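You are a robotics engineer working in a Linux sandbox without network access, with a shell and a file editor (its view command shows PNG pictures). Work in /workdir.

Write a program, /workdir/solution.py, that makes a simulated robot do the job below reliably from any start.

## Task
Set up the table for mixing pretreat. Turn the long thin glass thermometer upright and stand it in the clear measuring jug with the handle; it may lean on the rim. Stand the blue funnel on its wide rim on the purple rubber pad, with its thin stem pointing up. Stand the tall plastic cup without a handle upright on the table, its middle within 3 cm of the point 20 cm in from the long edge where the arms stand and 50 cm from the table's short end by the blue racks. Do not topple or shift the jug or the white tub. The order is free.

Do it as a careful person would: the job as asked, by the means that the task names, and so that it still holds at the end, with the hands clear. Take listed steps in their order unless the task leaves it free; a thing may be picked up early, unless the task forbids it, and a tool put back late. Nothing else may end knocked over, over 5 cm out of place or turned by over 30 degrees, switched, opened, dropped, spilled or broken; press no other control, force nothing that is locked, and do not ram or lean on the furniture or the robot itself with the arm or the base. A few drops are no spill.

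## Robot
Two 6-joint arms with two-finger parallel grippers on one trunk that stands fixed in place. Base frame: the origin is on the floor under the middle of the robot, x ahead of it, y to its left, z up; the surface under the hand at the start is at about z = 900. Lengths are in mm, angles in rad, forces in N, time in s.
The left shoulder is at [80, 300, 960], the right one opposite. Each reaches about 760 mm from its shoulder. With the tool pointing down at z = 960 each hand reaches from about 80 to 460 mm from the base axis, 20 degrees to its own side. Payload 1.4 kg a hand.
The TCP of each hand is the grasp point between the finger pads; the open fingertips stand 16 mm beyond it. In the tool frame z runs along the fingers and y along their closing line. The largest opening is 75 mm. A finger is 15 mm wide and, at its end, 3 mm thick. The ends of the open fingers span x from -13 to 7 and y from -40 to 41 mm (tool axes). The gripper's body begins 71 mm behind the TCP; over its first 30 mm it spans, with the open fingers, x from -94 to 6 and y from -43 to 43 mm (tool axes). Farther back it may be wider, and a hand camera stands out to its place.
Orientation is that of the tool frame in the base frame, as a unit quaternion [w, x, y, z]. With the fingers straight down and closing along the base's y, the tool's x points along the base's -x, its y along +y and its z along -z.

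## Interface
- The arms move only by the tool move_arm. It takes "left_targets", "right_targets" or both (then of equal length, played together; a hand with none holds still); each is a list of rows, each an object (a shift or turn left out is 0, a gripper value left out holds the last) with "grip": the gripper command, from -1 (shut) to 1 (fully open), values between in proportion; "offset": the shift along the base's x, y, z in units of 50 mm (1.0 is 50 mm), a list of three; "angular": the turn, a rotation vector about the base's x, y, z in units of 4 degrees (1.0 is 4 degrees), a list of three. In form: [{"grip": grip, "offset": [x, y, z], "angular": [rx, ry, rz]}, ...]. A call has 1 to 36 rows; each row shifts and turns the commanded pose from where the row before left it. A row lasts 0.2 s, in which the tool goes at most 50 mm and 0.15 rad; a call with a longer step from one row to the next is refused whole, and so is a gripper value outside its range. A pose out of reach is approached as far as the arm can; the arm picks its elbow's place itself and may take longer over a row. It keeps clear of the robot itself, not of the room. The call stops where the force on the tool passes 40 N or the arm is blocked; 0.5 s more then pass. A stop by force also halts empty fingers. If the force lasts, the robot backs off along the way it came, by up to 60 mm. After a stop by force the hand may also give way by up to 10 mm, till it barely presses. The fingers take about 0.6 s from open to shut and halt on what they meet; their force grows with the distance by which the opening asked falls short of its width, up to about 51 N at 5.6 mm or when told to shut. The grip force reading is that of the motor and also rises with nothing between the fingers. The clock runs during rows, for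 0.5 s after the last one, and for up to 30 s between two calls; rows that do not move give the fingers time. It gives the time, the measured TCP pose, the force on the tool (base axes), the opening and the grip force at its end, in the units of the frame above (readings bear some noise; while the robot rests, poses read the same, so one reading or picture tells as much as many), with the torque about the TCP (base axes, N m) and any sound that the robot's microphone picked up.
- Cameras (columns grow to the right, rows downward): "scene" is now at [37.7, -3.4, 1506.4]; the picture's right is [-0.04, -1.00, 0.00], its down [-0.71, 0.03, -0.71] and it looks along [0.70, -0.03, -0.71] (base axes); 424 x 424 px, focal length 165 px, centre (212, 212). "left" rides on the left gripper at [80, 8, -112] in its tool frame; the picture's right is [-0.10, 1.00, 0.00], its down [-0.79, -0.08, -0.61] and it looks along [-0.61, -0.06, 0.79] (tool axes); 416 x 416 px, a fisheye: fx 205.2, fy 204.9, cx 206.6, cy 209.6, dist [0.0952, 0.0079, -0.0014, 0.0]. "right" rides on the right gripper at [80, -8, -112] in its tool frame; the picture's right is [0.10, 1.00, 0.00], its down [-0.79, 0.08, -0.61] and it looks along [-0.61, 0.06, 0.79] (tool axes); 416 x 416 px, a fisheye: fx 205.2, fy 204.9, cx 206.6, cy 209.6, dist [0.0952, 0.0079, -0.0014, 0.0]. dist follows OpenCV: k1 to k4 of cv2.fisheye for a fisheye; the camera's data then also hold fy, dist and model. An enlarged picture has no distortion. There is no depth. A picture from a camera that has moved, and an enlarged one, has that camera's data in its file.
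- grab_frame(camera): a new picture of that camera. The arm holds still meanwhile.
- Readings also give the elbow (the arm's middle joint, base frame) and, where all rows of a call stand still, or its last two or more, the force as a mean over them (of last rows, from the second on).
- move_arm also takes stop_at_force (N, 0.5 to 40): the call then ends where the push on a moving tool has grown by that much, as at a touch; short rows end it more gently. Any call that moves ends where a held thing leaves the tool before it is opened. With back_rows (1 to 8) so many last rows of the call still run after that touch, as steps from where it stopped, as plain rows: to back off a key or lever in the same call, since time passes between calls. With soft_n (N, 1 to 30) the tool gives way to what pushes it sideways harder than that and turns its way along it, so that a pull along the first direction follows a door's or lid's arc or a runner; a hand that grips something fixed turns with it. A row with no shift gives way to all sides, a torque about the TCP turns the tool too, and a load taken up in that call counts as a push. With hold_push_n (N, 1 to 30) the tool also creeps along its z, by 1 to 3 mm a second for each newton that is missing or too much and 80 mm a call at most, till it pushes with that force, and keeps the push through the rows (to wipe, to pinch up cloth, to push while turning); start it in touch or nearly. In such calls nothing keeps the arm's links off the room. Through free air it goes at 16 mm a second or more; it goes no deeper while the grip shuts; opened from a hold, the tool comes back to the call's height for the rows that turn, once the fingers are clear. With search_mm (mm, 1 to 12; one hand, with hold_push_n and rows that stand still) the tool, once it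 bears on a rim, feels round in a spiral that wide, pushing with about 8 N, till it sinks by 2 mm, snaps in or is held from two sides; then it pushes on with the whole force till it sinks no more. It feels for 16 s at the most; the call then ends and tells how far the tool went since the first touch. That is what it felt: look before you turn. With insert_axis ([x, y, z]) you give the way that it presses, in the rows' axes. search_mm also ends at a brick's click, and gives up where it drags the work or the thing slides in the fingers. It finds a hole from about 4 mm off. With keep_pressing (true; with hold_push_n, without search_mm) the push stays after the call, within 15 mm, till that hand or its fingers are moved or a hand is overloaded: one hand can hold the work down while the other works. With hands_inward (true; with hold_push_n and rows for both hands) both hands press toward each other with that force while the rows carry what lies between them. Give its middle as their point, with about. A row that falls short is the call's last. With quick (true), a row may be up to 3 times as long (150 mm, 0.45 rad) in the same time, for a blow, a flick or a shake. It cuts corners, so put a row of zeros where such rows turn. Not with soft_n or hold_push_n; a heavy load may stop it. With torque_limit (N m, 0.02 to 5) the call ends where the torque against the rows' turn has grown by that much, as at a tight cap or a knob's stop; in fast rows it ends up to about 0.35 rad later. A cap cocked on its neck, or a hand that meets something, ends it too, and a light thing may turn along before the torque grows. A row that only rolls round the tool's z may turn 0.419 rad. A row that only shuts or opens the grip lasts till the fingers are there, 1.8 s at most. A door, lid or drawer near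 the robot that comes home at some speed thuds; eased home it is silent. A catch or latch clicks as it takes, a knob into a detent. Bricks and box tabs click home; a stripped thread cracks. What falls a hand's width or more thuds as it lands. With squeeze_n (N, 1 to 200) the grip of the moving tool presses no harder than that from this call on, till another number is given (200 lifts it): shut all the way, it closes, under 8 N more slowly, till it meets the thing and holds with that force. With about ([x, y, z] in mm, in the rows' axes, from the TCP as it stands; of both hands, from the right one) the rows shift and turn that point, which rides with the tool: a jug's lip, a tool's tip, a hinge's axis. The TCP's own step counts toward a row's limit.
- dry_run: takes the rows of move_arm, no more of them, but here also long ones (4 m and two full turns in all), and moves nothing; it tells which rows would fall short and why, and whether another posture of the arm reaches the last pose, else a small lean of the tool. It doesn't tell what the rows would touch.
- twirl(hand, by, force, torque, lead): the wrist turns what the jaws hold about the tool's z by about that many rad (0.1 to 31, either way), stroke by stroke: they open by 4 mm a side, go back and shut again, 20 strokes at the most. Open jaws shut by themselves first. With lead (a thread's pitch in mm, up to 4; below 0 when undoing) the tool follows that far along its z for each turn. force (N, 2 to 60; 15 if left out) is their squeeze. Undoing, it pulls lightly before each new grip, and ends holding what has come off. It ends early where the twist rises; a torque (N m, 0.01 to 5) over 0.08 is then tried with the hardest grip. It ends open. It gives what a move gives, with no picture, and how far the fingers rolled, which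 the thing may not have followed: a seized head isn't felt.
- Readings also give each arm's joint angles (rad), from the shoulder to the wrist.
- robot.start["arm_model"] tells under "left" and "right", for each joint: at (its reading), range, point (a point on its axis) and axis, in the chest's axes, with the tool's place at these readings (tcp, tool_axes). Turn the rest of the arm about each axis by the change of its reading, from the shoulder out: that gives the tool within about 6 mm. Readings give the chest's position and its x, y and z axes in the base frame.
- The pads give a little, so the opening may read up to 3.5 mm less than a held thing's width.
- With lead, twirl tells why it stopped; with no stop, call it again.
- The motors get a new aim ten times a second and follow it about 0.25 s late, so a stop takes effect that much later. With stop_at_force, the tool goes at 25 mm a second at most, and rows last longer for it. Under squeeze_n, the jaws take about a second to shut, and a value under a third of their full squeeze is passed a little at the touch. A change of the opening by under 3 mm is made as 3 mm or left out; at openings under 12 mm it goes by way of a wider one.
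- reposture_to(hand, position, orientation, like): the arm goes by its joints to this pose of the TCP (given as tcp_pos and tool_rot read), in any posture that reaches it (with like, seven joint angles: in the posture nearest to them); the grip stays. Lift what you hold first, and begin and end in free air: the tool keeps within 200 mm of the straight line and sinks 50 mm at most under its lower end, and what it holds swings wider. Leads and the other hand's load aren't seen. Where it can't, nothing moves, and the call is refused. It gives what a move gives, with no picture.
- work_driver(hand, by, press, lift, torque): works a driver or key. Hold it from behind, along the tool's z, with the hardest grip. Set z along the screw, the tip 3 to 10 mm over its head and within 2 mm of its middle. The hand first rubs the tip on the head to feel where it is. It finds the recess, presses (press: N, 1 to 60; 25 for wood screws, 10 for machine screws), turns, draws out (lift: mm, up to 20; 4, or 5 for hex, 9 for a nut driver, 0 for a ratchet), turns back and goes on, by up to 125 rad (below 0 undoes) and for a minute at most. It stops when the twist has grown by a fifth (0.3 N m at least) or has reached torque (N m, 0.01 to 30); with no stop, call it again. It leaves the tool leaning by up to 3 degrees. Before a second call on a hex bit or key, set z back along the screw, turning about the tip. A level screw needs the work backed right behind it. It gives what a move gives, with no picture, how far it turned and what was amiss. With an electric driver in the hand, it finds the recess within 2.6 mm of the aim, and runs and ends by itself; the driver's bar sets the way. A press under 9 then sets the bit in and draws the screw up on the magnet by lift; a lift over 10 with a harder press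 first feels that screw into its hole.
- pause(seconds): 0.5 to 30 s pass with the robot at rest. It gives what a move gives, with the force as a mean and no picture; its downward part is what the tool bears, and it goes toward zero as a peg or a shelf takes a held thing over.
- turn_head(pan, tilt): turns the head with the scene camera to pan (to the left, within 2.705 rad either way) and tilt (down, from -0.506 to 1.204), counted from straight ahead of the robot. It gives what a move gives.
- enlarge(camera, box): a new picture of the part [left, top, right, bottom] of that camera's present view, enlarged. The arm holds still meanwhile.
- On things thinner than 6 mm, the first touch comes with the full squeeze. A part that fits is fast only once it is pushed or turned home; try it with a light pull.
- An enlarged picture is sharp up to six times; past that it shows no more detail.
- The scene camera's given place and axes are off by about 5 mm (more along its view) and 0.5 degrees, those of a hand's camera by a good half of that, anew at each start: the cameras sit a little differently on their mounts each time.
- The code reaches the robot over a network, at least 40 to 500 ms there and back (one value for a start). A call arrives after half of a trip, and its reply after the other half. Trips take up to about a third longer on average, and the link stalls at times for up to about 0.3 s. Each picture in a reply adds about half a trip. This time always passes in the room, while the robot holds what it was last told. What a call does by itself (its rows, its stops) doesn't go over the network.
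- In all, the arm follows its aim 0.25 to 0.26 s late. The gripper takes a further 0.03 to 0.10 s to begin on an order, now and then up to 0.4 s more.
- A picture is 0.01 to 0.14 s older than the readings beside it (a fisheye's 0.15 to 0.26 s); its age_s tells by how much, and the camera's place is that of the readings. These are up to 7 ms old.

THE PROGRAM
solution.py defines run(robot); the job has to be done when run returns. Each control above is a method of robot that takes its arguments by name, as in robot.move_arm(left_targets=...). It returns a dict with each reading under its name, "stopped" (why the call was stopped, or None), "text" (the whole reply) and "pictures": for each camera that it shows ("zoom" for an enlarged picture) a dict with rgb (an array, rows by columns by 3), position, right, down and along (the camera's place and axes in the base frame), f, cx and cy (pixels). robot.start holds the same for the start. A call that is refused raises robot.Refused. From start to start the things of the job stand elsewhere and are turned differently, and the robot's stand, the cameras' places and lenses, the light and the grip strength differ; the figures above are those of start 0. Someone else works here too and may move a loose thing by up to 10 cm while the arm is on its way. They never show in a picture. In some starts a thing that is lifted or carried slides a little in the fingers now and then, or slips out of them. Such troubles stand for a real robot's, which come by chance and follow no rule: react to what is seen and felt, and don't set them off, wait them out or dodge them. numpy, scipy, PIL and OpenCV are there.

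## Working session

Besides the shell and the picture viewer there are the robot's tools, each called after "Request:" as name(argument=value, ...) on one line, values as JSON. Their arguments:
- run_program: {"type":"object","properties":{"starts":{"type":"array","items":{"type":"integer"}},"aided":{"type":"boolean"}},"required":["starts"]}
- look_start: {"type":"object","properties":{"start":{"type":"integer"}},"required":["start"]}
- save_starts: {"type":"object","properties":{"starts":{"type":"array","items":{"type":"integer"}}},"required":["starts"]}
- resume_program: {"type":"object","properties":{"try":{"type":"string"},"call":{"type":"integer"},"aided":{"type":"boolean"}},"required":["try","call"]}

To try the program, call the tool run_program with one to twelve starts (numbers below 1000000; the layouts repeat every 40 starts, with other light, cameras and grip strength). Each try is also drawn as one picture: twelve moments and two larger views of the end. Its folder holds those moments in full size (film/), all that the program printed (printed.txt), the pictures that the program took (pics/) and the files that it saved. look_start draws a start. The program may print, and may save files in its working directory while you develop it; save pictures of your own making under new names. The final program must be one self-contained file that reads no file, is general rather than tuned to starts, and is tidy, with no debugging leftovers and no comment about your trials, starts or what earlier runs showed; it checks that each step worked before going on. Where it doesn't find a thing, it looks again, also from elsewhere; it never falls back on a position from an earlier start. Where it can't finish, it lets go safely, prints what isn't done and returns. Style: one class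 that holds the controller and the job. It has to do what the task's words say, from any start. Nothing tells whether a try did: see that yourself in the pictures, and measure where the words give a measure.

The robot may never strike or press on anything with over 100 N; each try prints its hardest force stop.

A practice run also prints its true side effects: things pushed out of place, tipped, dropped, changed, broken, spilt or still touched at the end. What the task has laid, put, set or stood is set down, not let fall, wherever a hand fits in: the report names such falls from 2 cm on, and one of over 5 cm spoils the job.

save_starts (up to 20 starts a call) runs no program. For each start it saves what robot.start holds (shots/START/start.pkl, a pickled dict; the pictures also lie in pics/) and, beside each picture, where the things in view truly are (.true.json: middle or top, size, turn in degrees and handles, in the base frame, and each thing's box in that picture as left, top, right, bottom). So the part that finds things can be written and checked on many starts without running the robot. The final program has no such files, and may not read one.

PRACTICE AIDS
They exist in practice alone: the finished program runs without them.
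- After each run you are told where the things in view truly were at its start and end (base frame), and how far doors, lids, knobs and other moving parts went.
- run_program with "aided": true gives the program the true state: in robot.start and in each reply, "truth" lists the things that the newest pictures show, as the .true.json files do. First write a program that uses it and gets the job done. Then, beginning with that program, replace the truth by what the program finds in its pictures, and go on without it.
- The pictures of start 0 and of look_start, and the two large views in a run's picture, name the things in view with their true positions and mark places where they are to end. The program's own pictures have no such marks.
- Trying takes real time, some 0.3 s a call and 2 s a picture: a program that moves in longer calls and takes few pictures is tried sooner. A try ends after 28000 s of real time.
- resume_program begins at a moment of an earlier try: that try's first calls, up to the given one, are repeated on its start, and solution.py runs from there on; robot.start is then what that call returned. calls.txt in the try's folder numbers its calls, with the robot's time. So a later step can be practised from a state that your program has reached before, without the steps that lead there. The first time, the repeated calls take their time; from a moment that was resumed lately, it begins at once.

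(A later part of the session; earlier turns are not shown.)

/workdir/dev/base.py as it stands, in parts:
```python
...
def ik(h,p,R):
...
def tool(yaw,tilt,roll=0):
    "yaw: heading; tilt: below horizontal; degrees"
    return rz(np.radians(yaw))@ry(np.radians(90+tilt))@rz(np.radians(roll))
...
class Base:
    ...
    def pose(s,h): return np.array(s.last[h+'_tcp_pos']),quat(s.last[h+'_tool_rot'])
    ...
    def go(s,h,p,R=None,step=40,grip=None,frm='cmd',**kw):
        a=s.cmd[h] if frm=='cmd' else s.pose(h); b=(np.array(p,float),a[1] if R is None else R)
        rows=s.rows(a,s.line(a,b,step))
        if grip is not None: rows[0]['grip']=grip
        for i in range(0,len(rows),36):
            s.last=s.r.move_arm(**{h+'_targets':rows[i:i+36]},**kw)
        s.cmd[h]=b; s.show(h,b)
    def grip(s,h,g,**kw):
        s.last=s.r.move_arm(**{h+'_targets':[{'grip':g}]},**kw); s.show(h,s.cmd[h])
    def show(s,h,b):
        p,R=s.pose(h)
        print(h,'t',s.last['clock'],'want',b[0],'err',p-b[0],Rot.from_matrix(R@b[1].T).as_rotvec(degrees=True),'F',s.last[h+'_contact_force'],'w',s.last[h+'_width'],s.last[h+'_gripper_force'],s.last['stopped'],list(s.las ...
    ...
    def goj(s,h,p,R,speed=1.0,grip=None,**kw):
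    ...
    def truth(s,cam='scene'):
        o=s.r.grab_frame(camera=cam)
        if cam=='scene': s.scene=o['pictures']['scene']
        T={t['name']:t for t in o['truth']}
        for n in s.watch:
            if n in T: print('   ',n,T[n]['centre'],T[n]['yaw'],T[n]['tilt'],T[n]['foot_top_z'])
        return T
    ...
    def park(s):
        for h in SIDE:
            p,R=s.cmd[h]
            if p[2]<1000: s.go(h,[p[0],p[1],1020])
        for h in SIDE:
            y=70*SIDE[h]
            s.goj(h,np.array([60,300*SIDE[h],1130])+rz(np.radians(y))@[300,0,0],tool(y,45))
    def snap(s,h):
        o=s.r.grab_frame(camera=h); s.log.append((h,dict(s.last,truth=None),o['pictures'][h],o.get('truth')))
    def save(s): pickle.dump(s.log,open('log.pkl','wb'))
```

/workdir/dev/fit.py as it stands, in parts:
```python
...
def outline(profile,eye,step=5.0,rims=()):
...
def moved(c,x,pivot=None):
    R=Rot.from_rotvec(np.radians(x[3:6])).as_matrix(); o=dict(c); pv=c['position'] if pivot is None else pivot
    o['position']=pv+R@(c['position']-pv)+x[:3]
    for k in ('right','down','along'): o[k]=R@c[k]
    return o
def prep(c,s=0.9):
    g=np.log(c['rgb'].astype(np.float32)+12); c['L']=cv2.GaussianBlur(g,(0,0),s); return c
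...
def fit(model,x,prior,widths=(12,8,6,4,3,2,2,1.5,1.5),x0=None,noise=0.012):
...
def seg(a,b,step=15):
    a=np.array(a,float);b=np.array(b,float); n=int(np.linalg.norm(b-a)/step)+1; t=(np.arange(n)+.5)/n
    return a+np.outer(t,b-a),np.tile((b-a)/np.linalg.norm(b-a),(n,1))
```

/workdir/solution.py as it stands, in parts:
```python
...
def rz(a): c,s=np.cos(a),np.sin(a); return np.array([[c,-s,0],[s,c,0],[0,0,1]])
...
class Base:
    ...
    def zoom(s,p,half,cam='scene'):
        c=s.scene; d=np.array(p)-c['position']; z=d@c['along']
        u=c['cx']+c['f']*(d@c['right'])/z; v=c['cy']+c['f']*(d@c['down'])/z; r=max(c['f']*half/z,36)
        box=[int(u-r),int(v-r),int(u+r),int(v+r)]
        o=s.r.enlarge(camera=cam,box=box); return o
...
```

View /workdir/m.png

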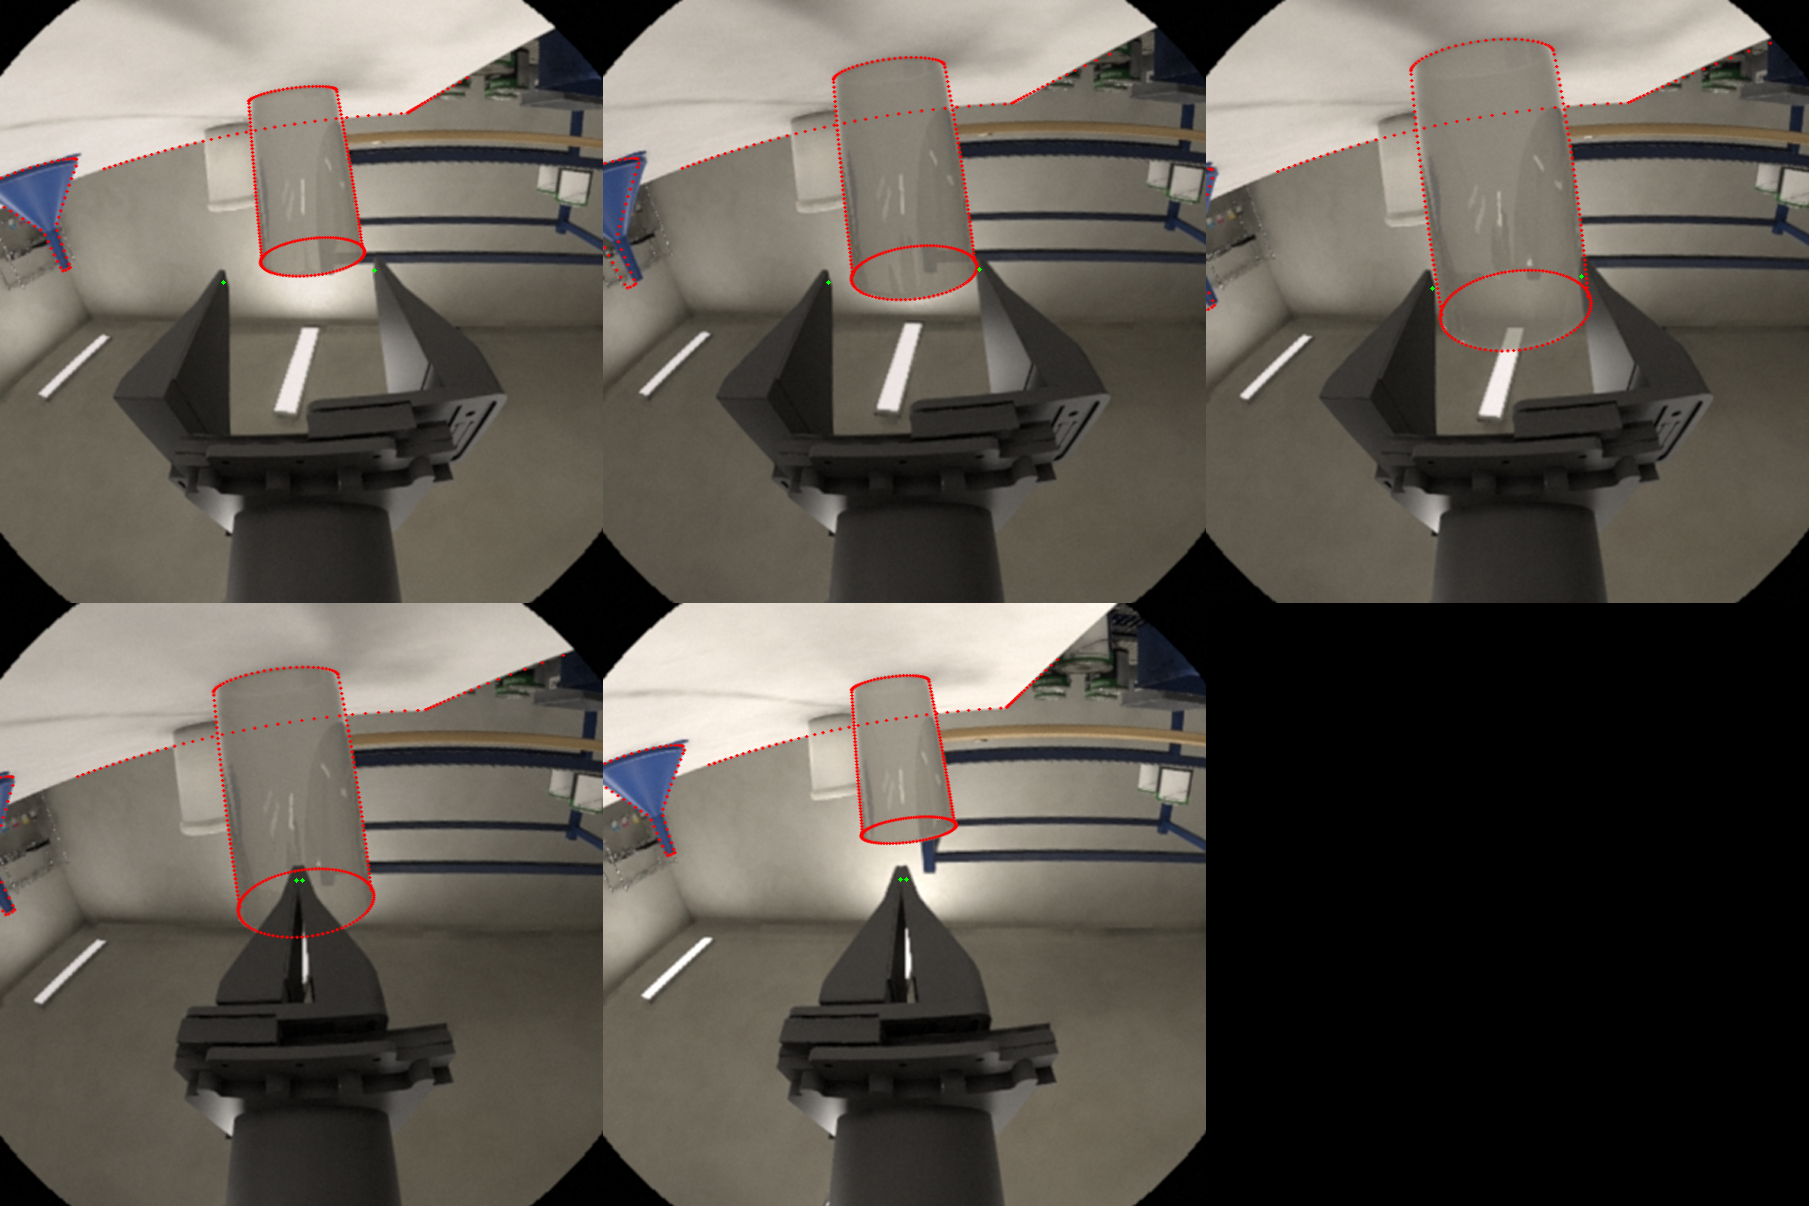

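```bash
cd /workdir; cat >> dev/base.py <<'E'
    def jerr(s,h):
        q=ik(h,*s.cmd[h]); m=ik(h,*s.pose(h))
        if q is not None and m is not None: print('    q',q,'lag mrad',np.round((m-q)*1000))
    def settle(s,h,p,R,tol=2.5,n=3):
        for k in range(n):
            pm,Rm=s.pose(h)
            if np.linalg.norm(p-pm)<tol: break
            t=s.cmd[h][0]+(p-pm)
            if ik(h,t,R) is None: print('no ik'); break
            s.go(h,t,R,step=6); s.jerr(h)
E
(grep -v "^from vis" dev/vis.py; grep -v "^from vis" dev/fit.py; cat dev/base.py) > dev/all.py
cat dev/all.py > solution.py; cat >> solution.py <<'E'
CUP=[(35,0.5),(47,136),(48.7,138.5)]
def handfit(b,h,corner):
    b.snap(h); _,r,c,T=b.log[-1]; c=dict(c)
    T={t['name']:t for t in T}; prep(c,0.7); p,R=b.pose(h)
    c['mask']=cv2.dilate((c['rgb'].max(2)<62).astype(np.uint8),np.ones((5,5)))>0
    def model(x,f):
        cc=moved(c,x,p); eye=moved(c,f,p)['position']; o=[]
        q=np.array(T['plastic cup']['centre'])-[0,0,70]; P,Tn,K=outline(CUP,eye-q,3,(2,)); o.append((cc,P+q,Tn))
        o.append((cc,*seg(corner+[760,0,0],corner+[760,-700,0],20))); o.append((cc,*seg(corner+[760,0,0],corner+[400,0,0],20)))
        return o
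    x,w,sd=max((fit(model,np.r_[-R[:,0]*-a*4,R@[0,a,0]],[8]*3+[4]*3,x0=np.zeros(6),widths=(12,8,6,4,3,2,2,1.5,1.5,1)) for a in (-6,-3,0,3,6)),key=lambda t:t[1])
    Rt=Rot.from_rotvec(np.radians(x[3:])).as_matrix()@R
    print('FIT',x,round(w,2),'true tcp',p+x[:3],'cam z',(p+x[:3]+Rt@[97,8,-112])[2],'cup in tool',(np.append(T['plastic cup']['centre'][:2],p[2]+x[2])-p-x[:3])@Rt)
    return x
def run(robot):
    b=Base(robot); b.watch=['plastic cup']; b.park(); T=b.truth()
    h='left'; corner=np.array([400,300,900.])
    def plan(T):
        c=np.array(T['plastic cup']['centre']); d=c[:2]-[60,300]; y=np.degrees(np.arctan2(d[1],d[0])); u=np.append(d/np.linalg.norm(d),0)
        return np.array([c[0],c[1],979.]),u,tool(y,15)
    c,u,R=plan(T)
    b.goj(h,c-u*200+[0,0,130],R); b.jerr(h); b.go(h,c-u*100+[0,0,10],R); b.jerr(h); T=b.truth(); x=handfit(b,h,corner)
    c,u,R=plan(T); e=x[:3]-u*(x[:3]@u)
    b.go(h,c-u*60-e,R); b.jerr(h); b.settle(h,c-u*60-e,R); T=b.truth(); x=handfit(b,h,corner)
    c0=np.array(T['plastic cup']['centre'])
    for d in range(44,10,-4):
        t=c-u*d-e
        if ik(h,t,R) is None: break
        b.settle(h,t,R,n=2); T=b.truth()
        if np.linalg.norm(c0-T['plastic cup']['centre'])>2.5: break
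    handfit(b,h,corner)
    b.grip(h,-1,squeeze_n=8); b.truth(); handfit(b,h,corner)
    b.go(h,b.cmd[h][0]-u*20+[0,0,30],step=6); b.jerr(h); b.truth()
    b.go(h,c-u*120+[0,0,30],step=15); b.jerr(h); b.truth(); b.snap(h)
    for k in range(3):
        b.last=robot.pause(seconds=5); b.show(h,b.cmd[h]); b.truth()
    b.go(h,c-u*120-e-[0,0,6],step=6); b.jerr(h); b.truth()
    b.grip(h,1); b.truth()
    b.save()
E
```

```text
(no output)
```

Request:
run_program(starts=[22], aided=true)

```text
start 22: the program ran to its end; ended at 66 s after 39 calls; force stops 0; side effects: none; picture: runs/008_start22/film.png
truly, at the start (base frame, mm): lab thermometer middle [477.0, -67.0, 905.0], turned -118.0 degrees; measuring jug middle [547.0, -429.0, 972.0], turned -144.0 degrees; funnel middle [802.0, -131.0, 962.0], turned 79.0 degrees; rubber pad middle [477.0, 209.0, 906.0], turned -57.0 degrees; plastic cup middle [827.0, 170.0, 970.0], turned 42.0 degrees; white table far end top [780.0, -220.0, 900.0], turned 0.0 degrees; white ink tub middle [977.0, 41.0, 954.0], turned 60.0 degrees
truly, at the end (base frame, mm): lab thermometer middle [477.0, -67.0, 905.0], turned -118.0 degrees; measuring jug middle [547.0, -429.0, 972.0], turned -144.0 degrees; funnel middle [802.0, -131.0, 962.0], turned 79.0 degrees; rubber pad middle [477.0, 209.0, 906.0], turned -57.0 degrees; plastic cup middle [843.0, 165.0, 970.0], turned 57.0 degrees; white table far end top [780.0, -220.0, 900.0], turned 0.0 degrees; white ink tub middle [977.0, 41.0, 954.0], turned 60.0 degrees; lid middle [977.0, 41.0, 1006.0], turned 60.0 degrees
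5.12] err [ 0.2  -0.09  9.58] [-0.27 -0.95  0.07] F [-1.0, -0.1, 1.0] w 74.9 0.1 None []
    q [-0.17  1.19  0.61  0.03 -0.   -0.  ] lag mrad [ -0. -15.   7.  -9.  -1.  -2.]
    plastic cup [827.0, 170.0, 970.0] 42.0 0 [900.0, 1040.0]
left t 27.5 want [791.18 175.38 955.84] err [-0.68  0.42  7.56] [-0.18 -0.72 -0.01] F [-8.8, 2.0, 0.8] w 74.9 0.0 None []
    q [-0.17  1.23  0.53  0.07 -0.   -0.  ] lag mrad [  1. -24.  29. -18.   1.  -1.]
    plastic cup [827.0, 170.0, 970.0] 42.0 0 [900.0, 1040.0]
FIT [-12.02   3.3   13.05   0.98  -2.79  -0.17] 0.51 true tcp [778.48 179.1  976.45] cam z 904.3185821803298 cup in tool [-10.    -0.73  48.34]
left t 34.5 want [791.18 175.38 955.84] err [-0.28  0.42  9.06] [-0.19 -0.79 -0.02] F [-0.3, -0.3, 1.7] w 0.0 0.0 None []
    plastic cup [843.0, 165.0, 970.0] 57.0 0 [900.0, 1040.0]
FIT [-15.2    3.86  13.33   0.96  -2.8   -0.88] 0.46 true tcp [775.7  179.66 978.23] cam z 905.9365413350808 cup in tool [-13.89  -2.17  67.43]
left t 38.1 want [771.46 178.73 985.84] err [ 2.54  1.67 -4.54] [-0.12 -0.16  0.14] F [16.7, -3.4, 0.2] w 0.0 0.0 None []
    q [-0.17  1.05  0.77  0.02 -0.   -0.  ] lag mrad [  3.  15.  -8. -10.   1.  -1.]
    plastic cup [843.0, 165.0, 970.0] 57.0 0 [900.0, 1040.0]
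left t 40.5 want [ 708.69  190.05 1009.  ] err [ 0.91  0.55 -6.2 ] [0.11 0.65 0.12] F [9.5, -2.1, 1.2] w 0.0 0.0 None []
    q [-0.17  0.7   1.31 -0.17 -0.   -0.  ] lag mrad [ 1. 12. -5.  5. -1. -0.]
    plastic cup [843.0, 165.0, 970.0] 57.0 0 [900.0, 1040.0]
left t 47.5 want [ 708.69  190.05 1009.  ] err [ 0.71  0.55 -6.5 ] [0.11 0.65 0.12] F [6.5, -1.4, 0.8] w 0.0 0.1 None []
    plastic cup [843.0, 165.0, 970.0] 57.0 0 [900.0, 1040.0]
left t 53.9 want [ 708.69  190.05 1009.  ] err [ 0.51  0.65 -6.6 ] [0.11 0.65 0.12] F [4.9, -1.4, 0.4] w 0.0 0.0 None []
    plastic cup [843.0, 165.0, 970.0] 57.0 0 [900.0, 1040.0]
left t 60.3 want [ 708.69  190.05 1009.  ] err [ 0.41  0.65 -6.5 ] [0.13 0.81 0.12] F [5.2, -0.8, 0.5] w 0.0 0.1 None []
    plastic cup [843.0, 165.0, 970.0] 57.0 0 [900.0, 1040.0]
left t 63.5 want [708.56 189.33 959.42] err [-0.26  0.67 11.18] [-0.18 -0.63 -0.02] F [0.5, -0.1, 1.1] w 0.0 0.2 None []
    q [-0.17  0.75  1.41 -0.34 -0.   -0.  ] lag mrad [  2. -18.  -5.  11.   2.  -1.]
    plastic cup [843.0, 165.0, 970.0] 57.0 0 [900.0, 1040.0]
left t 65.5 want [708.56 189.33 959.42] err [-0.76  0.57  9.28] [-0.18 -0.63 -0.02] F [-1.1, -0.5, 1.2] w 74.5 0.1 None []
    plastic cup [843.0, 165.0, 970.0] 57.0 0 [900.0, 1040.0]
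```

```bash
cd /workdir; tail -n +6 $(ls -d runs/* | tail -1)/printed.txt | cut -c1-200
```

```text
left t 14.4 want [ 629.81  203.42 1109.  ] err [-3.21  1.08 -2.3 ] [0.01 0.5  0.05] F [-8.4, 2.3, -3.8] w 74.9 0.2 None []
    q [-0.17  0.33  1.47  0.04  0.    0.  ] lag mrad [  1. -10.  15.   4.   1.  -1.]
left t 16.1 want [728.41 186.71 989.  ] err [-2.11 -0.11  1.7 ] [ 0.    0.66 -0.11] F [-10.8, 2.3, -0.8] w 74.9 0.1 None []
    q [-0.17  0.8   1.21 -0.18 -0.   -0.  ] lag mrad [-0. -8. -4. 23.  2. -1.]
    plastic cup [827.0, 170.0, 970.0] 42.0 0 [900.0, 1040.0]
FIT [-9.19  2.3  13.58  0.96 -2.95 -1.04] 0.54 true tcp [ 717.11  188.9  1004.28] cam z 934.9754286650648 cup in tool [-24.88   1.9  108.67]
left t 19.0 want [767.72 179.3  965.42] err [-0.72 -0.3   9.88] [-0.19 -0.79 -0.02] F [-6.9, 1.4, 0.3] w 74.9 0.0 None []
    q [-0.17  1.03  0.88 -0.08 -0.   -0.  ] lag mrad [ -0. -17.   6.  -3.   0.  -1.]
left t 20.3 want [768.44 179.6  955.55] err [ 0.26 -0.1  13.55] [-0.27 -0.88  0.07] F [-0.5, 0.5, 1.2] w 74.9 0.1 None []
    q [-0.17  1.04  0.9  -0.11 -0.   -0.  ] lag mrad [ -0. -16. -10.  10.  -1.  -2.]
left t 21.3 want [767.46 179.41 951.87] err [ 0.14 -0.01 11.43] [-0.18 -0.63 -0.02] F [0.5, 0.1, 4.0] w 74.9 0.0 None []
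    q [-0.17  1.04  0.92 -0.13 -0.   -0.  ] lag mrad [  0. -14. -10.  12.   1.  -1.]
    plastic cup [827.0, 170.0, 970.0] 42.0 0 [900.0, 1040.0]
FIT [-8.88  2.78 13.77  0.97 -2.88 -0.25] 0.56 true tcp [758.72 182.18 977.07] cam z 904.941161477155 cup in tool [-14.04  -0.31  67.93]
left t 24.2 want [783.36 176.63 953.99] err [-0.36 -0.03 10.31] [-0.27 -0.95  0.07] F [-9.0, 1.5, 0.5] w 74.9 0.1 None []
    q [-0.17  1.15  0.7  -0.01 -0.   -0.  ] lag mrad [ -0. -20.  13. -10.  -1.  -2.]
    plastic cup [827.0, 170.0, 970.0] 42.0 0 [900.0, 1040.0]
left t 25.9 want [787.8  175.99 955.12] err [ 0.2  -0.09  9.58] [-0.27 -0.95  0.07] F [-1.0, -0.1, 1.0] w 74.9 0.1 None []
    q [-0.17  1.19  0.61  0.03 -0.   -0.  ] lag mrad [ -0. -15.   7.  -9.  -1.  -2.]
    plastic cup [827.0, 170.0, 970.0] 42.0 0 [900.0, 1040.0]
left t 27.5 want [791.18 175.38 955.84] err [-0.68  0.42  7.56] [-0.18 -0.72 -0.01] F [-8.8, 2.0, 0.8] w 74.9 0.0 None []
    q [-0.17  1.23  0.53  0.07 -0.   -0.  ] lag mrad [  1. -24.  29. -18.   1.  -1.]
    plastic cup [827.0, 170.0, 970.0] 42.0 0 [900.0, 1040.0]
FIT [-12.02   3.3   13.05   0.98  -2.79  -0.17] 0.51 true tcp [778.48 179.1  976.45] cam z 904.3185821803298 cup in tool [-10.    -0.73  48.34]
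left t 34.5 want [791.18 175.38 955.84] err [-0.28  0.42  9.06] [-0.19 -0.79 -0.02] F [-0.3, -0.3, 1.7] w 0.0 0.0 None []
    plastic cup [843.0, 165.0, 970.0] 57.0 0 [900.0, 1040.0]
FIT [-15.2    3.86  13.33   0.96  -2.8   -0.88] 0.46 true tcp [775.7  179.66 978.23] cam z 905.9365413350808 cup in tool [-13.89  -2.17  67.43]
left t 38.1 want [771.46 178.73 985.84] err [ 2.54  1.67 -4.54] [-0.12 -0.16  0.14] F [16.7, -3.4, 0.2] w 0.0 0.0 None []
    q [-0.17  1.05  0.77  0.02 -0.   -0.  ] lag mrad [  3.  15.  -8. -10.   1.  -1.]
    plastic cup [843.0, 165.0, 970.0] 57.0 0 [900.0, 1040.0]
left t 40.5 want [ 708.69  190.05 1009.  ] err [ 0.91  0.55 -6.2 ] [0.11 0.65 0.12] F [9.5, -2.1, 1.2] w 0.0 0.0 None []
    q [-0.17  0.7   1.31 -0.17 -0.   -0.  ] lag mrad [ 1. 12. -5.  5. -1. -0.]
    plastic cup [843.0, 165.0, 970.0] 57.0 0 [900.0, 1040.0]
left t 47.5 want [ 708.69  190.05 1009.  ] err [ 0.71  0.55 -6.5 ] [0.11 0.65 0.12] F [6.5, -1.4, 0.8] w 0.0 0.1 None []
    plastic cup [843.0, 165.0, 970.0] 57.0 0 [900.0, 1040.0]
left t 53.9 want [ 708.69  190.05 1009.  ] err [ 0.51  0.65 -6.6 ] [0.11 0.65 0.12] F [4.9, -1.4, 0.4] w 0.0 0.0 None []
    plastic cup [843.0, 165.0, 970.0] 57.0 0 [900.0, 1040.0]
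left t 60.3 want [ 708.69  190.05 1009.  ] err [ 0.41  0.65 -6.5 ] [0.13 0.81 0.12] F [5.2, -0.8, 0.5] w 0.0 0.1 None []
    plastic cup [843.0, 165.0, 970.0] 57.0 0 [900.0, 1040.0]
left t 63.5 want [708.56 189.33 959.42] err [-0.26  0.67 11.18] [-0.18 -0.63 -0.02] F [0.5, -0.1, 1.1] w 0.0 0.2 None []
    q [-0.17  0.75  1.41 -0.34 -0.   -0.  ] lag mrad [  2. -18.  -5.  11.   2.  -1.]
    plastic cup [843.0, 165.0, 970.0] 57.0 0 [900.0, 1040.0]
left t 65.5 want [708.56 189.33 959.42] err [-0.76  0.57  9.28] [-0.18 -0.63 -0.02] F [-1.1, -0.5, 1.2] w 74.5 0.1 None []
    plastic cup [843.0, 165.0, 970.0] 57.0 0 [900.0, 1040.0]
```

```bash
cd /workdir; python3 - <<'E'
s=open('solution.py').read()
s=s[:s.index('def run(robot)')]
open('dev/exp_head.py','w').write(s)
s+='''
def run(robot):
    b=Base(robot); b.watch=[]; b.park(); T=b.truth()
    h='left'; corner=np.array([400,500,900.]); b.show=lambda *a:None; b.jerr=lambda *a:None
    def cup(): 
        t=b.truth()['plastic cup']; print('     cup',t['centre'],t['yaw'],t['tilt'],'w',b.last[h+'_width'],b.last[h+'_gripper_force'],'tcp',b.pose(h)[0]); return np.array(t['centre'])
    first=True
    for hh,tilt,sq in ((58,23,8),(72,18,8),(85,14,8),(85,14,3),(100,10,8),(120,10,8)):
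        print('TRY',hh,tilt,sq)
        c=cup(); d=c[:2]-[60,300]; y=np.degrees(np.arctan2(d[1],d[0])); u=np.append(d/np.linalg.norm(d),0); R=tool(y,tilt); c[2]=900+hh
        if first: b.goj(h,c-u*130+[0,0,130],R); first=False
        b.go(h,c-u*75+[0,0,20],R,grip=1); x=handfit(b,h,corner)
        if np.linalg.norm(cup()[:2]-c[:2])>5: print('moved'); continue
        e=x[:3]-u*(x[:3]@u)
        b.settle(h,c-u*55-e,R,tol=2); x=handfit(b,h,corner); e=x[:3]-u*(x[:3]@u)
        for d in range(44,10,-4):
            t=c-u*d-e
            if ik(h,t,R) is None: break
            b.settle(h,t,R,n=2); c1=cup()
            if np.linalg.norm(c1[:2]-c[:2])>2.5: break
        handfit(b,h,corner)
        b.grip(h,-1,squeeze_n=sq); cup()
        if b.last[h+'_width']>40:
            p=b.pose(h)[0]
            b.go(h,b.cmd[h][0]+[0,0,30],step=6); cup()
            b.go(h,b.cmd[h][0]-u*15,step=10); b.last=robot.pause(seconds=8); cup()
            b.settle(h,p-u*15,R,tol=2); cup()
        b.grip(h,1); cup()
        b.go(h,b.cmd[h][0]-u*30+[0,0,10],step=10)
    b.save()
'''
open('solution.py','w').write(s)
E
```

```text
(no output)
```

Request:
run_program(starts=[30], aided=true)

```text
start 30: the program ran to its end; ended at 105 s after 114 calls; force stops 0; side effects: none; picture: runs/009_start30/film.png
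truly, at the start (base frame, mm): lab thermometer middle [511.0, 102.0, 905.0], turned 157.0 degrees; measuring jug middle [578.0, -228.0, 972.0], turned 166.0 degrees; funnel middle [746.0, 26.0, 962.0], turned 1.0 degrees; rubber pad middle [587.0, 327.0, 906.0], turned 92.0 degrees; plastic cup middle [758.0, 364.0, 970.0], turned 134.0 degrees; white table far end top [780.0, -20.0, 900.0], turned 0.0 degrees; white ink tub middle [938.0, -3.0, 954.0], turned 79.0 degrees; sleeve hoop middle [527.0, -604.0, 989.0], turned -16.0 degrees; sleeve hoop middle [543.0, -610.0, 974.0], turned 0.0 degrees
truly, at the end (base frame, mm): lab thermometer middle [511.0, 102.0, 905.0], turned 157.0 degrees; measuring jug middle [578.0, -228.0, 972.0], turned 166.0 degrees; funnel middle [746.0, 26.0, 962.0], turned 1.0 degrees; rubber pad middle [581.0, 326.0, 906.0], turned 94.0 degrees; plastic cup middle [875.0, 378.0, 970.0], turned 150.0 degrees; white table far end top [780.0, -20.0, 900.0], turned 0.0 degrees; white ink tub middle [938.0, -3.0, 954.0], turned 79.0 degrees; bar clamp middle [422.0, -804.0, 791.0], turned 0.0 degrees; sleeve hoop middle [527.0, -604.0, 989.0], turned -16.0 degrees; lid middle [938.0, -3.0, 1006.0], turned 79.0 degrees; sleeve hoop middle [543.0, -610.0, 974.0], turned 0.0 degrees
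 0.4 true tcp [778.54 364.78 984.3 ] cam z 916.3075658647708 cup in tool [-10.39  -0.29  42.52]
     cup [852.0, 374.0, 970.0] 148.0 0 w 0.0 0.1 tcp [782.1 364.5 988.4]
     cup [852.0, 374.0, 970.0] 148.0 0 w 74.5 0.1 tcp [782.1 364.4 988.4]
TRY 85 14 3
     cup [852.0, 374.0, 970.0] 148.0 0 w 74.5 0.2 tcp [753.6 362.  982.2]
FIT [ -4.24  -3.21 -10.21  -5.48   0.46   1.95] 0.44 true tcp [ 771.76  363.39 1011.49] cam z 942.7985084749403 cup in tool [-18.91   0.56  78.69]
     cup [852.0, 374.0, 970.0] 148.0 0 w 74.5 0.1 tcp [ 776.   366.6 1021.7]
FIT [-4.45 -3.77 -8.6  -5.26  0.04  1.07] 0.5 true tcp [792.35 367.23 989.7 ] cam z 921.8377250038941 cup in tool [-14.36   0.08  58.29]
FIT [-4.56 -3.78 -7.6  -5.26 -0.05  1.08] 0.48 true tcp [792.24 367.22 990.7 ] cam z 922.6242795225678 cup in tool [-14.29   0.07  58.42]
     cup [875.0, 378.0, 970.0] 150.0 0 w 0.0 0.0 tcp [797.3 372.7 988. ]
     cup [875.0, 378.0, 970.0] 150.0 0 w 75.0 0.0 tcp [797.1 372.9 987.8]
TRY 100 10 8
     cup [875.0, 378.0, 970.0] 150.0 0 w 75.0 0.1 tcp [769.  369.8 993.6]
FIT [ -6.51  -0.03 -20.06  -5.63   1.51   1.1 ] 0.44 true tcp [ 793.69  370.87 1022.84] cam z 945.3391950178709 cup in tool [-13.33  -2.07  80.49]
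     cup [875.0, 378.0, 970.0] 150.0 0 w 75.0 0.1 tcp [ 800.2  370.9 1042.9]
no ik
FIT [ -5.49   2.44 -22.78  -5.6    1.8    1.43] 0.45 true tcp [ 794.71  373.34 1020.12] cam z 943.2767733479775 cup in tool [-13.28  -4.88  79.17]
FIT [-5.12  1.97 -8.47 -5.51  0.34  1.72] 0.47 true tcp [ 795.08  372.87 1034.43] cam z 954.4091867708072 cup in tool [-11.23  -4.69  79.15]
     cup [875.0, 378.0, 970.0] 150.0 0 w 0.0 0.0 tcp [ 800.8  371.2 1008.9]
     cup [875.0, 378.0, 970.0] 150.0 0 w 74.5 0.1 tcp [ 800.1  371.2 1019. ]
TRY 120 10 8
     cup [875.0, 378.0, 970.0] 150.0 0 w 74.5 0.0 tcp [ 771.4  368.6 1024.1]
FIT [ -4.77  -1.33 -18.86  -5.67   1.38   1.67] 0.42 true tcp [ 788.03  370.37 1040.64] cam z 962.8480788478206 cup in tool [-13.91  -3.81  86.11]
     cup [875.0, 378.0, 970.0] 150.0 0 w 74.5 0.1 tcp [ 792.8  371.7 1059.5]
no ik
FIT [ -3.99   0.61 -19.81  -5.55   1.54   1.43] 0.49 true tcp [ 788.81  372.31 1039.69] cam z 962.2095455721908 cup in tool [-13.83  -5.27  85.1 ]
FIT [ -3.88  -0.7  -10.77  -5.52   0.55   1.8 ] 0.41 true tcp [ 788.92  371.   1048.73] cam z 969.1043060987527 cup in tool [-12.45  -4.44  85.34]
     cup [875.0, 378.0, 970.0] 150.0 0 w 0.0 1.3 tcp [ 794.7  370.7 1026.6]
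     cup [875.0, 378.0, 970.0] 150.0 0 w 75.0 0.1 tcp [ 794.5  370.9 1034.3]
```

```bash
cd /workdir; tail -n +5 $(ls -d runs/* | tail -1)/printed.txt | cut -c1-150 | head -75
```

```text
TRY 58 23 8
     cup [758.0, 364.0, 970.0] 134.0 0 w 75.0 0.0 tcp [ 162.8  580.4 1127.5]
FIT [-5.5  -1.13  0.15 -4.99 -0.35  2.33] 0.48 true tcp [675.2  356.37 981.35] cam z 936.9343100223431 cup in tool [-33.07  -3.41  76.21]
     cup [758.0, 364.0, 970.0] 134.0 0 w 75.0 0.0 tcp [680.7 357.5 981.2]
FIT [-5.66 -0.29 -4.49 -5.08  0.2   2.16] 0.46 true tcp [696.34 359.51 953.41] cam z 910.1035625364071 cup in tool [-24.92  -3.56  56.46]
     cup [758.0, 364.0, 970.0] 134.0 0 w 75.0 0.1 tcp [716.1 360.1 964.6]
     cup [758.0, 364.0, 970.0] 134.0 0 w 75.0 0.1 tcp [716.4 360.1 962.4]
     cup [758.0, 364.0, 970.0] 134.0 0 w 75.0 0.0 tcp [722.1 360.4 960.2]
     cup [759.0, 365.0, 970.0] 136.0 0 w 75.0 0.0 tcp [726.5 361.1 962.5]
     cup [761.0, 365.0, 970.0] 137.0 0 w 75.0 0.0 tcp [729.8 361.3 962.3]
FIT [-6.35  0.47 -4.55 -4.94 -0.11  1.16] 0.32 true tcp [723.45 361.77 957.75] cam z 911.4971665738077 cup in tool [-14.6   -0.95  34.74]
     cup [790.0, 368.0, 970.0] 141.0 0 w 0.0 3.7 tcp [730.  361.4 962.5]
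     cup [790.0, 368.0, 970.0] 141.0 0 w 75.0 0.0 tcp [730.  361.3 962.5]
TRY 72 18 8
     cup [790.0, 368.0, 970.0] 141.0 0 w 75.0 0.0 tcp [701.6 358.4 957.7]
FIT [ -6.27  -0.51 -11.33  -5.17   0.88   1.35] 0.53 true tcp [706.13 360.79 967.67] cam z 917.4546225953677 cup in tool [-30.35  -2.46  78.47]
     cup [790.0, 368.0, 970.0] 141.0 0 w 75.0 0.2 tcp [712.4 361.3 979. ]
FIT [-3.64 -1.08 -5.42 -5.2  -0.01  2.14] 0.51 true tcp [731.06 361.12 974.78] cam z 917.7576280598828 cup in tool [-18.74  -0.61  56.3 ]
     cup [790.0, 368.0, 970.0] 141.0 0 w 75.0 0.1 tcp [745.6 364.3 976.6]
     cup [790.0, 368.0, 970.0] 141.0 0 w 75.0 0.0 tcp [750.  365.  976.9]
     cup [790.0, 368.0, 970.0] 141.0 0 w 75.0 0.1 tcp [754.  364.3 977.9]
     cup [794.0, 368.0, 970.0] 140.0 0 w 75.0 0.1 tcp [758.5 366.6 978.2]
FIT [-5.95 -2.05 -5.73 -5.09 -0.08  0.7 ] 0.4 true tcp [752.55 364.55 972.47] cam z 913.9835268061097 cup in tool [-12.67  -0.87  39.61]
     cup [816.0, 368.0, 970.0] 144.0 0 w 63.5 0.0 tcp [758.8 365.2 977.7]
     cup [819.0, 368.0, 971.0] 146.0 1 w 33.5 0.6 tcp [ 758.7  366.5 1007. ]
     cup [818.0, 369.0, 970.0] 144.0 0 w 0.0 39.3 tcp [743.9 365.  989.3]
     cup [818.0, 369.0, 970.0] 144.0 0 w 0.0 38.9 tcp [743.3 363.5 975.1]
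     cup [818.0, 369.0, 970.0] 144.0 0 w 75.0 0.1 tcp [743.3 363.7 975.4]
TRY 85 14 8
     cup [818.0, 369.0, 970.0] 144.0 0 w 75.0 0.0 tcp [715.5 361.2 984.2]
FIT [-7.1  -1.35 -7.89 -5.3   0.54  1.48] 0.47 true tcp [ 733.1   362.95 1005.01] cam z 939.4583191830627 cup in tool [-21.42  -3.98  82.28]
     cup [818.0, 369.0, 970.0] 144.0 0 w 75.0 0.0 tcp [ 740.2  364.3 1012.9]
FIT [-3.58  0.32 -5.23 -5.38 -0.01  1.82] 0.44 true tcp [760.32 364.62 985.87] cam z 918.1324936182368 cup in tool [-13.63  -2.65  56.15]
     cup [818.0, 369.0, 970.0] 144.0 0 w 75.0 0.2 tcp [774.1 364.6 990.7]
     cup [819.0, 370.0, 970.0] 146.0 0 w 75.0 0.1 tcp [778.8 365.1 991. ]
     cup [822.0, 370.0, 970.0] 147.0 0 w 75.0 0.0 tcp [782.3 365.4 990.2]
FIT [-3.76 -0.62 -5.9  -5.37 -0.06  2.05] 0.4 true tcp [778.54 364.78 984.3 ] cam z 916.3075658647708 cup in tool [-10.39  -0.29  42.52]
     cup [852.0, 374.0, 970.0] 148.0 0 w 0.0 0.1 tcp [782.1 364.5 988.4]
     cup [852.0, 374.0, 970.0] 148.0 0 w 74.5 0.1 tcp [782.1 364.4 988.4]
TRY 85 14 3
     cup [852.0, 374.0, 970.0] 148.0 0 w 74.5 0.2 tcp [753.6 362.  982.2]
FIT [ -4.24  -3.21 -10.21  -5.48   0.46   1.95] 0.44 true tcp [ 771.76  363.39 1011.49] cam z 942.7985084749403 cup in tool [-18.91   0.56  78.69]
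     cup [852.0, 374.0, 970.0] 148.0 0 w 74.5 0.1 tcp [ 776.   366.6 1021.7]
FIT [-4.45 -3.77 -8.6  -5.26  0.04  1.07] 0.5 true tcp [792.35 367.23 989.7 ] cam z 921.8377250038941 cup in tool [-14.36   0.08  58.29]
FIT [-4.56 -3.78 -7.6  -5.26 -0.05  1.08] 0.48 true tcp [792.24 367.22 990.7 ] cam z 922.6242795225678 cup in tool [-14.29   0.07  58.42]
     cup [875.0, 378.0, 970.0] 150.0 0 w 0.0 0.0 tcp [797.3 372.7 988. ]
     cup [875.0, 378.0, 970.0] 150.0 0 w 75.0 0.0 tcp [797.1 372.9 987.8]
TRY 100 10 8
     cup [875.0, 378.0, 970.0] 150.0 0 w 75.0 0.1 tcp [769.  369.8 993.6]
FIT [ -6.51  -0.03 -20.06  -5.63   1.51   1.1 ] 0.44 true tcp [ 793.69  370.87 1022.84] cam z 945.3391950178709 cup in tool [-13.33  -2.07  80.49]
     cup [875.0, 378.0, 970.0] 150.0 0 w 75.0 0.1 tcp [ 800.2  370.9 1042.9]
no ik
FIT [ -5.49   2.44 -22.78  -5.6    1.8    1.43] 0.45 true tcp [ 794.71  373.34 1020.12] cam z 943.2767733479775 cup in tool [-13.28  -4.88  79.17]
FIT [-5.12  1.97 -8.47 -5.51  0.34  1.72] 0.47 true tcp [ 795.08  372.87 1034.43] cam z 954.4091867708072 cup in tool [-11.23  -4.69  79.15]
     cup [875.0, 378.0, 970.0] 150.0 0 w 0.0 0.0 tcp [ 800.8  371.2 1008.9]
     cup [875.0, 378.0, 970.0] 150.0 0 w 74.5 0.1 tcp [ 800.1  371.2 1019. ]
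TRY 120 10 8
     cup [875.0, 378.0, 970.0] 150.0 0 w 74.5 0.0 tcp [ 771.4  368.6 1024.1]
FIT [ -4.77  -1.33 -18.86  -5.67   1.38   1.67] 0.42 true tcp [ 788.03  370.37 1040.64] cam z 962.8480788478206 cup in tool [-13.91  -3.81  86.11]
     cup [875.0, 378.0, 970.0] 150.0 0 w 74.5 0.1 tcp [ 792.8  371.7 1059.5]
no ik
FIT [ -3.99   0.61 -19.81  -5.55   1.54   1.43] 0.49 true tcp [ 788.81  372.31 1039.69] cam z 962.2095455721908 cup in tool [-13.83  -5.27  85.1 ]
FIT [ -3.88  -0.7  -10.77  -5.52   0.55   1.8 ] 0.41 true tcp [ 788.92  371.   1048.73] cam z 969.1043060987527 cup in tool [-12.45  -4.44  85.34]
     cup [875.0, 378.0, 970.0] 150.0 0 w 0.0 1.3 tcp [ 794.7  370.7 1026.6]
     cup [875.0, 378.0, 970.0] 150.0 0 w 75.0 0.1 tcp [ 794.5  370.9 1034.3]
```

```bash
cd /workdir; python3 - <<'E'
s=open('dev/exp_head.py').read()
s=s.replace("""np.r_[-R[:,0]*-a*4,R@[0,a,0]],[8]*3+[4]*3,x0=np.zeros(6),widths=(12,8,6,4,3,2,2,1.5,1.5,1)) for a in (-6,-3,0,3,6))""",
"""np.r_[-4*a*np.array([0,0,1.]),np.cross([0,0,1],R[:,2])*a+[0,0,yy]],[8]*3+[4]*3,x0=np.zeros(6),widths=(12,8,6,4,3,2,2,1.5,1.5,1)) for a in (-4,-2,0,2,4) for yy in (-3,0,3))""")
s+='''
def pinch(c,theta,psi,phi,s,side=1):
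    d=c[:2]-[60,300]; y=np.degrees(np.arctan2(d[1],d[0]))
    e=rz(np.radians(y+180+theta))@[1,0,0]; P=np.array([c[0],c[1],1039])+47.5*e
    n=e+[0,0,-0.085]; n/=np.linalg.norm(n)
    a=tool(y-psi,phi)[:,2]; k=n-(n@a)*a; k/=np.linalg.norm(k); m=np.arcsin(-n@a)
    off=s*np.tan(m)/2
    yv=-k*side; R=np.array([np.cross(yv,a),yv,a]).T
    ax=np.cross(n,k); turn=Rot.from_rotvec(ax/np.linalg.norm(ax)*m).as_matrix()
    return P+(s-16)*a+k*off,R,off,turn
def trial(b,h,corner,theta,psi,phi,s,side,spot):
    def cup(): 
        t=b.truth()['plastic cup']; print('     cup',t['centre'],t['yaw'],t['tilt'],t['foot_top_z'],'w',b.last[h+'_width'],b.last[h+'_gripper_force'],'tcp',b.pose(h)[0],b.last['stopped']); return np.array(t['centre'])
    c=cup(); p,R,off,turn=pinch(c,theta,psi,phi,s,side); print(p,R,off,ik(h,p,R)); a=R[:,2]*[1,1,0]
    b.goj(h,p-a*160+[0,0,80],R,grip=min(1,(2*off+24)/37.5-1)); b.go(h,p-a*70,R); c=cup(); p,R,off,turn=pinch(c,theta,psi,phi,s,side)
    x=handfit(b,h,corner); e=x[:3]-a*(x[:3]@a)*0.6
    b.go(h,p-e-a*30,R,step=10); b.settle(h,p-e-a*30,R); x=handfit(b,h,corner); e=x[:3]-a*(x[:3]@a)*0.6
    b.settle(h,p-e,R); cup(); b.snap(h); b.zoom(c,140)
    b.grip(h,-1,squeeze_n=20); cup(); b.snap(h); b.zoom(c,140)
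    d=np.array(spot)-[60,300]; d0=c[:2]-[60,300]; Z=rz(np.arctan2(d[1],d[0])-np.arctan2(d0[1],d0[0]))
    R1=Z@turn.T@R; p0,_,_,_=pinch(c,theta,psi,phi,s,side); p1=Z@(p0-off*(-side*R[:,1])-[c[0],c[1],0])+[spot[0],spot[1],15]
    for f in np.linspace(1,0,21):
        R2=Rot.from_rotvec(Rot.from_matrix(R1@R.T).as_rotvec()*f).as_matrix()@R
        if ik(h,p1,R2) is not None: break
    print('share',f)
    b.goj(h,p1,R2,speed=0.6); cup(); b.snap(h); b.zoom(p1,140)
    b.settle(h,p1-[0,0,15]-e,R2); cup(); b.grip(h,0.2); cup()
'''
open('dev/exp_head2.py','w').write(s)
s+='''
def run(robot):
    b=Base(robot); b.watch=[]; b.park(); T=b.truth(); b.jerr=lambda *a:None
    trial(b,'left',np.array([400,300,900.]),0,0,20,18,1,(540,60))
    b.save()
'''
open('solution.py','w').write(s)
E
```

```text
(no output)
```

Request:
run_program(starts=[22], aided=true)

```text
start 22: the program ran to its end; ended at 45 s after 31 calls; force stops 0; side effects: none; picture: runs/010_start22/film.png
truly, at the start (base frame, mm): lab thermometer middle [477.0, -67.0, 905.0], turned -118.0 degrees; measuring jug middle [547.0, -429.0, 972.0], turned -144.0 degrees; funnel middle [802.0, -131.0, 962.0], turned 79.0 degrees; rubber pad middle [477.0, 209.0, 906.0], turned -57.0 degrees; plastic cup middle [827.0, 170.0, 970.0], turned 42.0 degrees; white table far end top [780.0, -220.0, 900.0], turned 0.0 degrees; white ink tub middle [977.0, 41.0, 954.0], turned 60.0 degrees
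truly, at the end (base frame, mm): lab thermometer middle [477.0, -67.0, 905.0], turned -118.0 degrees; measuring jug middle [547.0, -429.0, 972.0], turned -144.0 degrees; funnel middle [802.0, -131.0, 962.0], turned 79.0 degrees; rubber pad middle [477.0, 209.0, 906.0], turned -57.0 degrees; plastic cup middle [831.0, 80.0, 970.0], turned 55.0 degrees; white table far end top [780.0, -220.0, 900.0], turned 0.0 degrees; white ink tub middle [977.0, 41.0, 954.0], turned 60.0 degrees
] w 74.9 0.1 None []
     cup [827.0, 170.0, 970.0] 42.0 0 [900.0, 1040.0] w 74.9 0.0 tcp [ 161.8  581.1 1126.8] None
[ 775.47  178.73 1020.06] [[ 0.17  0.34  0.93]
 [ 0.99 -0.06 -0.16]
 [ 0.    0.94 -0.34]] 19.425703766399764 [-0.25  1.05  0.71  0.16 -0.07  1.54]
left t 15.7 want [ 627.23  203.86 1100.06] err [-1.63 -1.46 -0.36] [-0.34  0.55 -0.16] F [-7.6, 2.8, -2.9] w 63.2 0.2 None []
left t 17.2 want [ 710.62  189.73 1020.06] err [-3.82 -0.83  0.84] [-0.09  0.69  0.21] F [-8.1, 0.7, -0.5] w 63.2 0.1 None []
     cup [783.0, 112.0, 970.0] 42.0 0 [900.0, 1040.0] w 63.2 0.1 tcp [ 706.8  188.9 1020.9] None
FIT [-9.18 -3.75 12.71  0.69 -2.79 -1.67] 0.47 true tcp [ 697.62  185.15 1033.61] cam z 1077.56163818612 cup in tool [-71.45  28.64  83.98]
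left t 21.0 want [ 709.4   134.36 1007.35] err [-2.    2.44  1.55] [-0.03  0.2   0.35] F [-6.0, 2.3, 0.6] w 63.2 0.0 None []
left t 22.1 want [ 711.41  131.93 1005.8 ] err [-2.51  3.37  0.8 ] [0.   0.26 0.17] F [-10.0, 4.5, -1.3] w 63.2 0.1 None []
FIT [-9.83  0.17 11.82  1.67 -3.3  -1.19] 0.39 true tcp [ 699.07  135.47 1018.42] cam z 1063.7512437962046 cup in tool [-16.81  24.53  75.46]
left t 25.2 want [ 739.68  122.47 1007.44] err [-0.98  1.73  6.76] [-0.43 -0.79  0.16] F [-12.7, 5.3, -2.4] w 63.2 0.0 None []
left t 26.5 want [ 738.15  124.12 1001.49] err [-0.15  0.58 10.71] [-0.43 -0.79  0.16] F [1.2, -0.1, 1.8] w 63.2 0.0 None []
left t 27.6 want [737.32 125.26 997.53] err [-0.42  0.44  7.77] [-0.2  -0.41  0.19] F [0.1, 0.5, 1.7] w 63.2 0.0 None []
     cup [772.0, 97.0, 970.0] 41.0 0 [900.0, 1040.0] w 63.2 0.0 tcp [ 736.9  125.7 1005.3] None
left t 34.2 want [737.32 125.26 997.53] err [ 1.08  0.94 10.27] [-0.41 -1.38  0.03] F [-5.1, 1.3, 0.8] w 0.0 4.7 None []
     cup [831.0, 80.0, 970.0] 55.0 0 [900.0, 1040.0] w 0.0 4.7 tcp [ 738.4  126.2 1007.8] None
share 0.75
left t 39.1 want [ 499.2    80.4  1053.32] err [ 2.   -0.5  -5.52] [ 0.38  0.58 -0.17] F [7.5, -4.6, 4.2] w 0.0 4.5 None []
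     cup [831.0, 80.0, 970.0] 55.0 0 [900.0, 1040.0] w 0.0 4.5 tcp [ 501.2   79.9 1047.8] None
left t 42.5 want [ 501.94   81.6  1032.02] err [-0.14 -0.7  -4.62] [ 0.39  0.74 -0.02] F [4.9, -2.6, 2.8] w 0.0 4.3 None []
     cup [831.0, 80.0, 970.0] 55.0 0 [900.0, 1040.0] w 0.0 4.3 tcp [ 501.8   80.9 1027.4] None
left t 44.5 want [ 501.94   81.6  1032.02] err [-0.54 -0.3  -4.82] [ 0.23  0.37 -0.02] F [5.1, -2.7, 3.4] w 44.5 0.2 None []
     cup [831.0, 80.0, 970.0] 55.0 0 [900.0, 1040.0] w 44.5 0.2 tcp [ 501.4   81.3 1027.2] None
```

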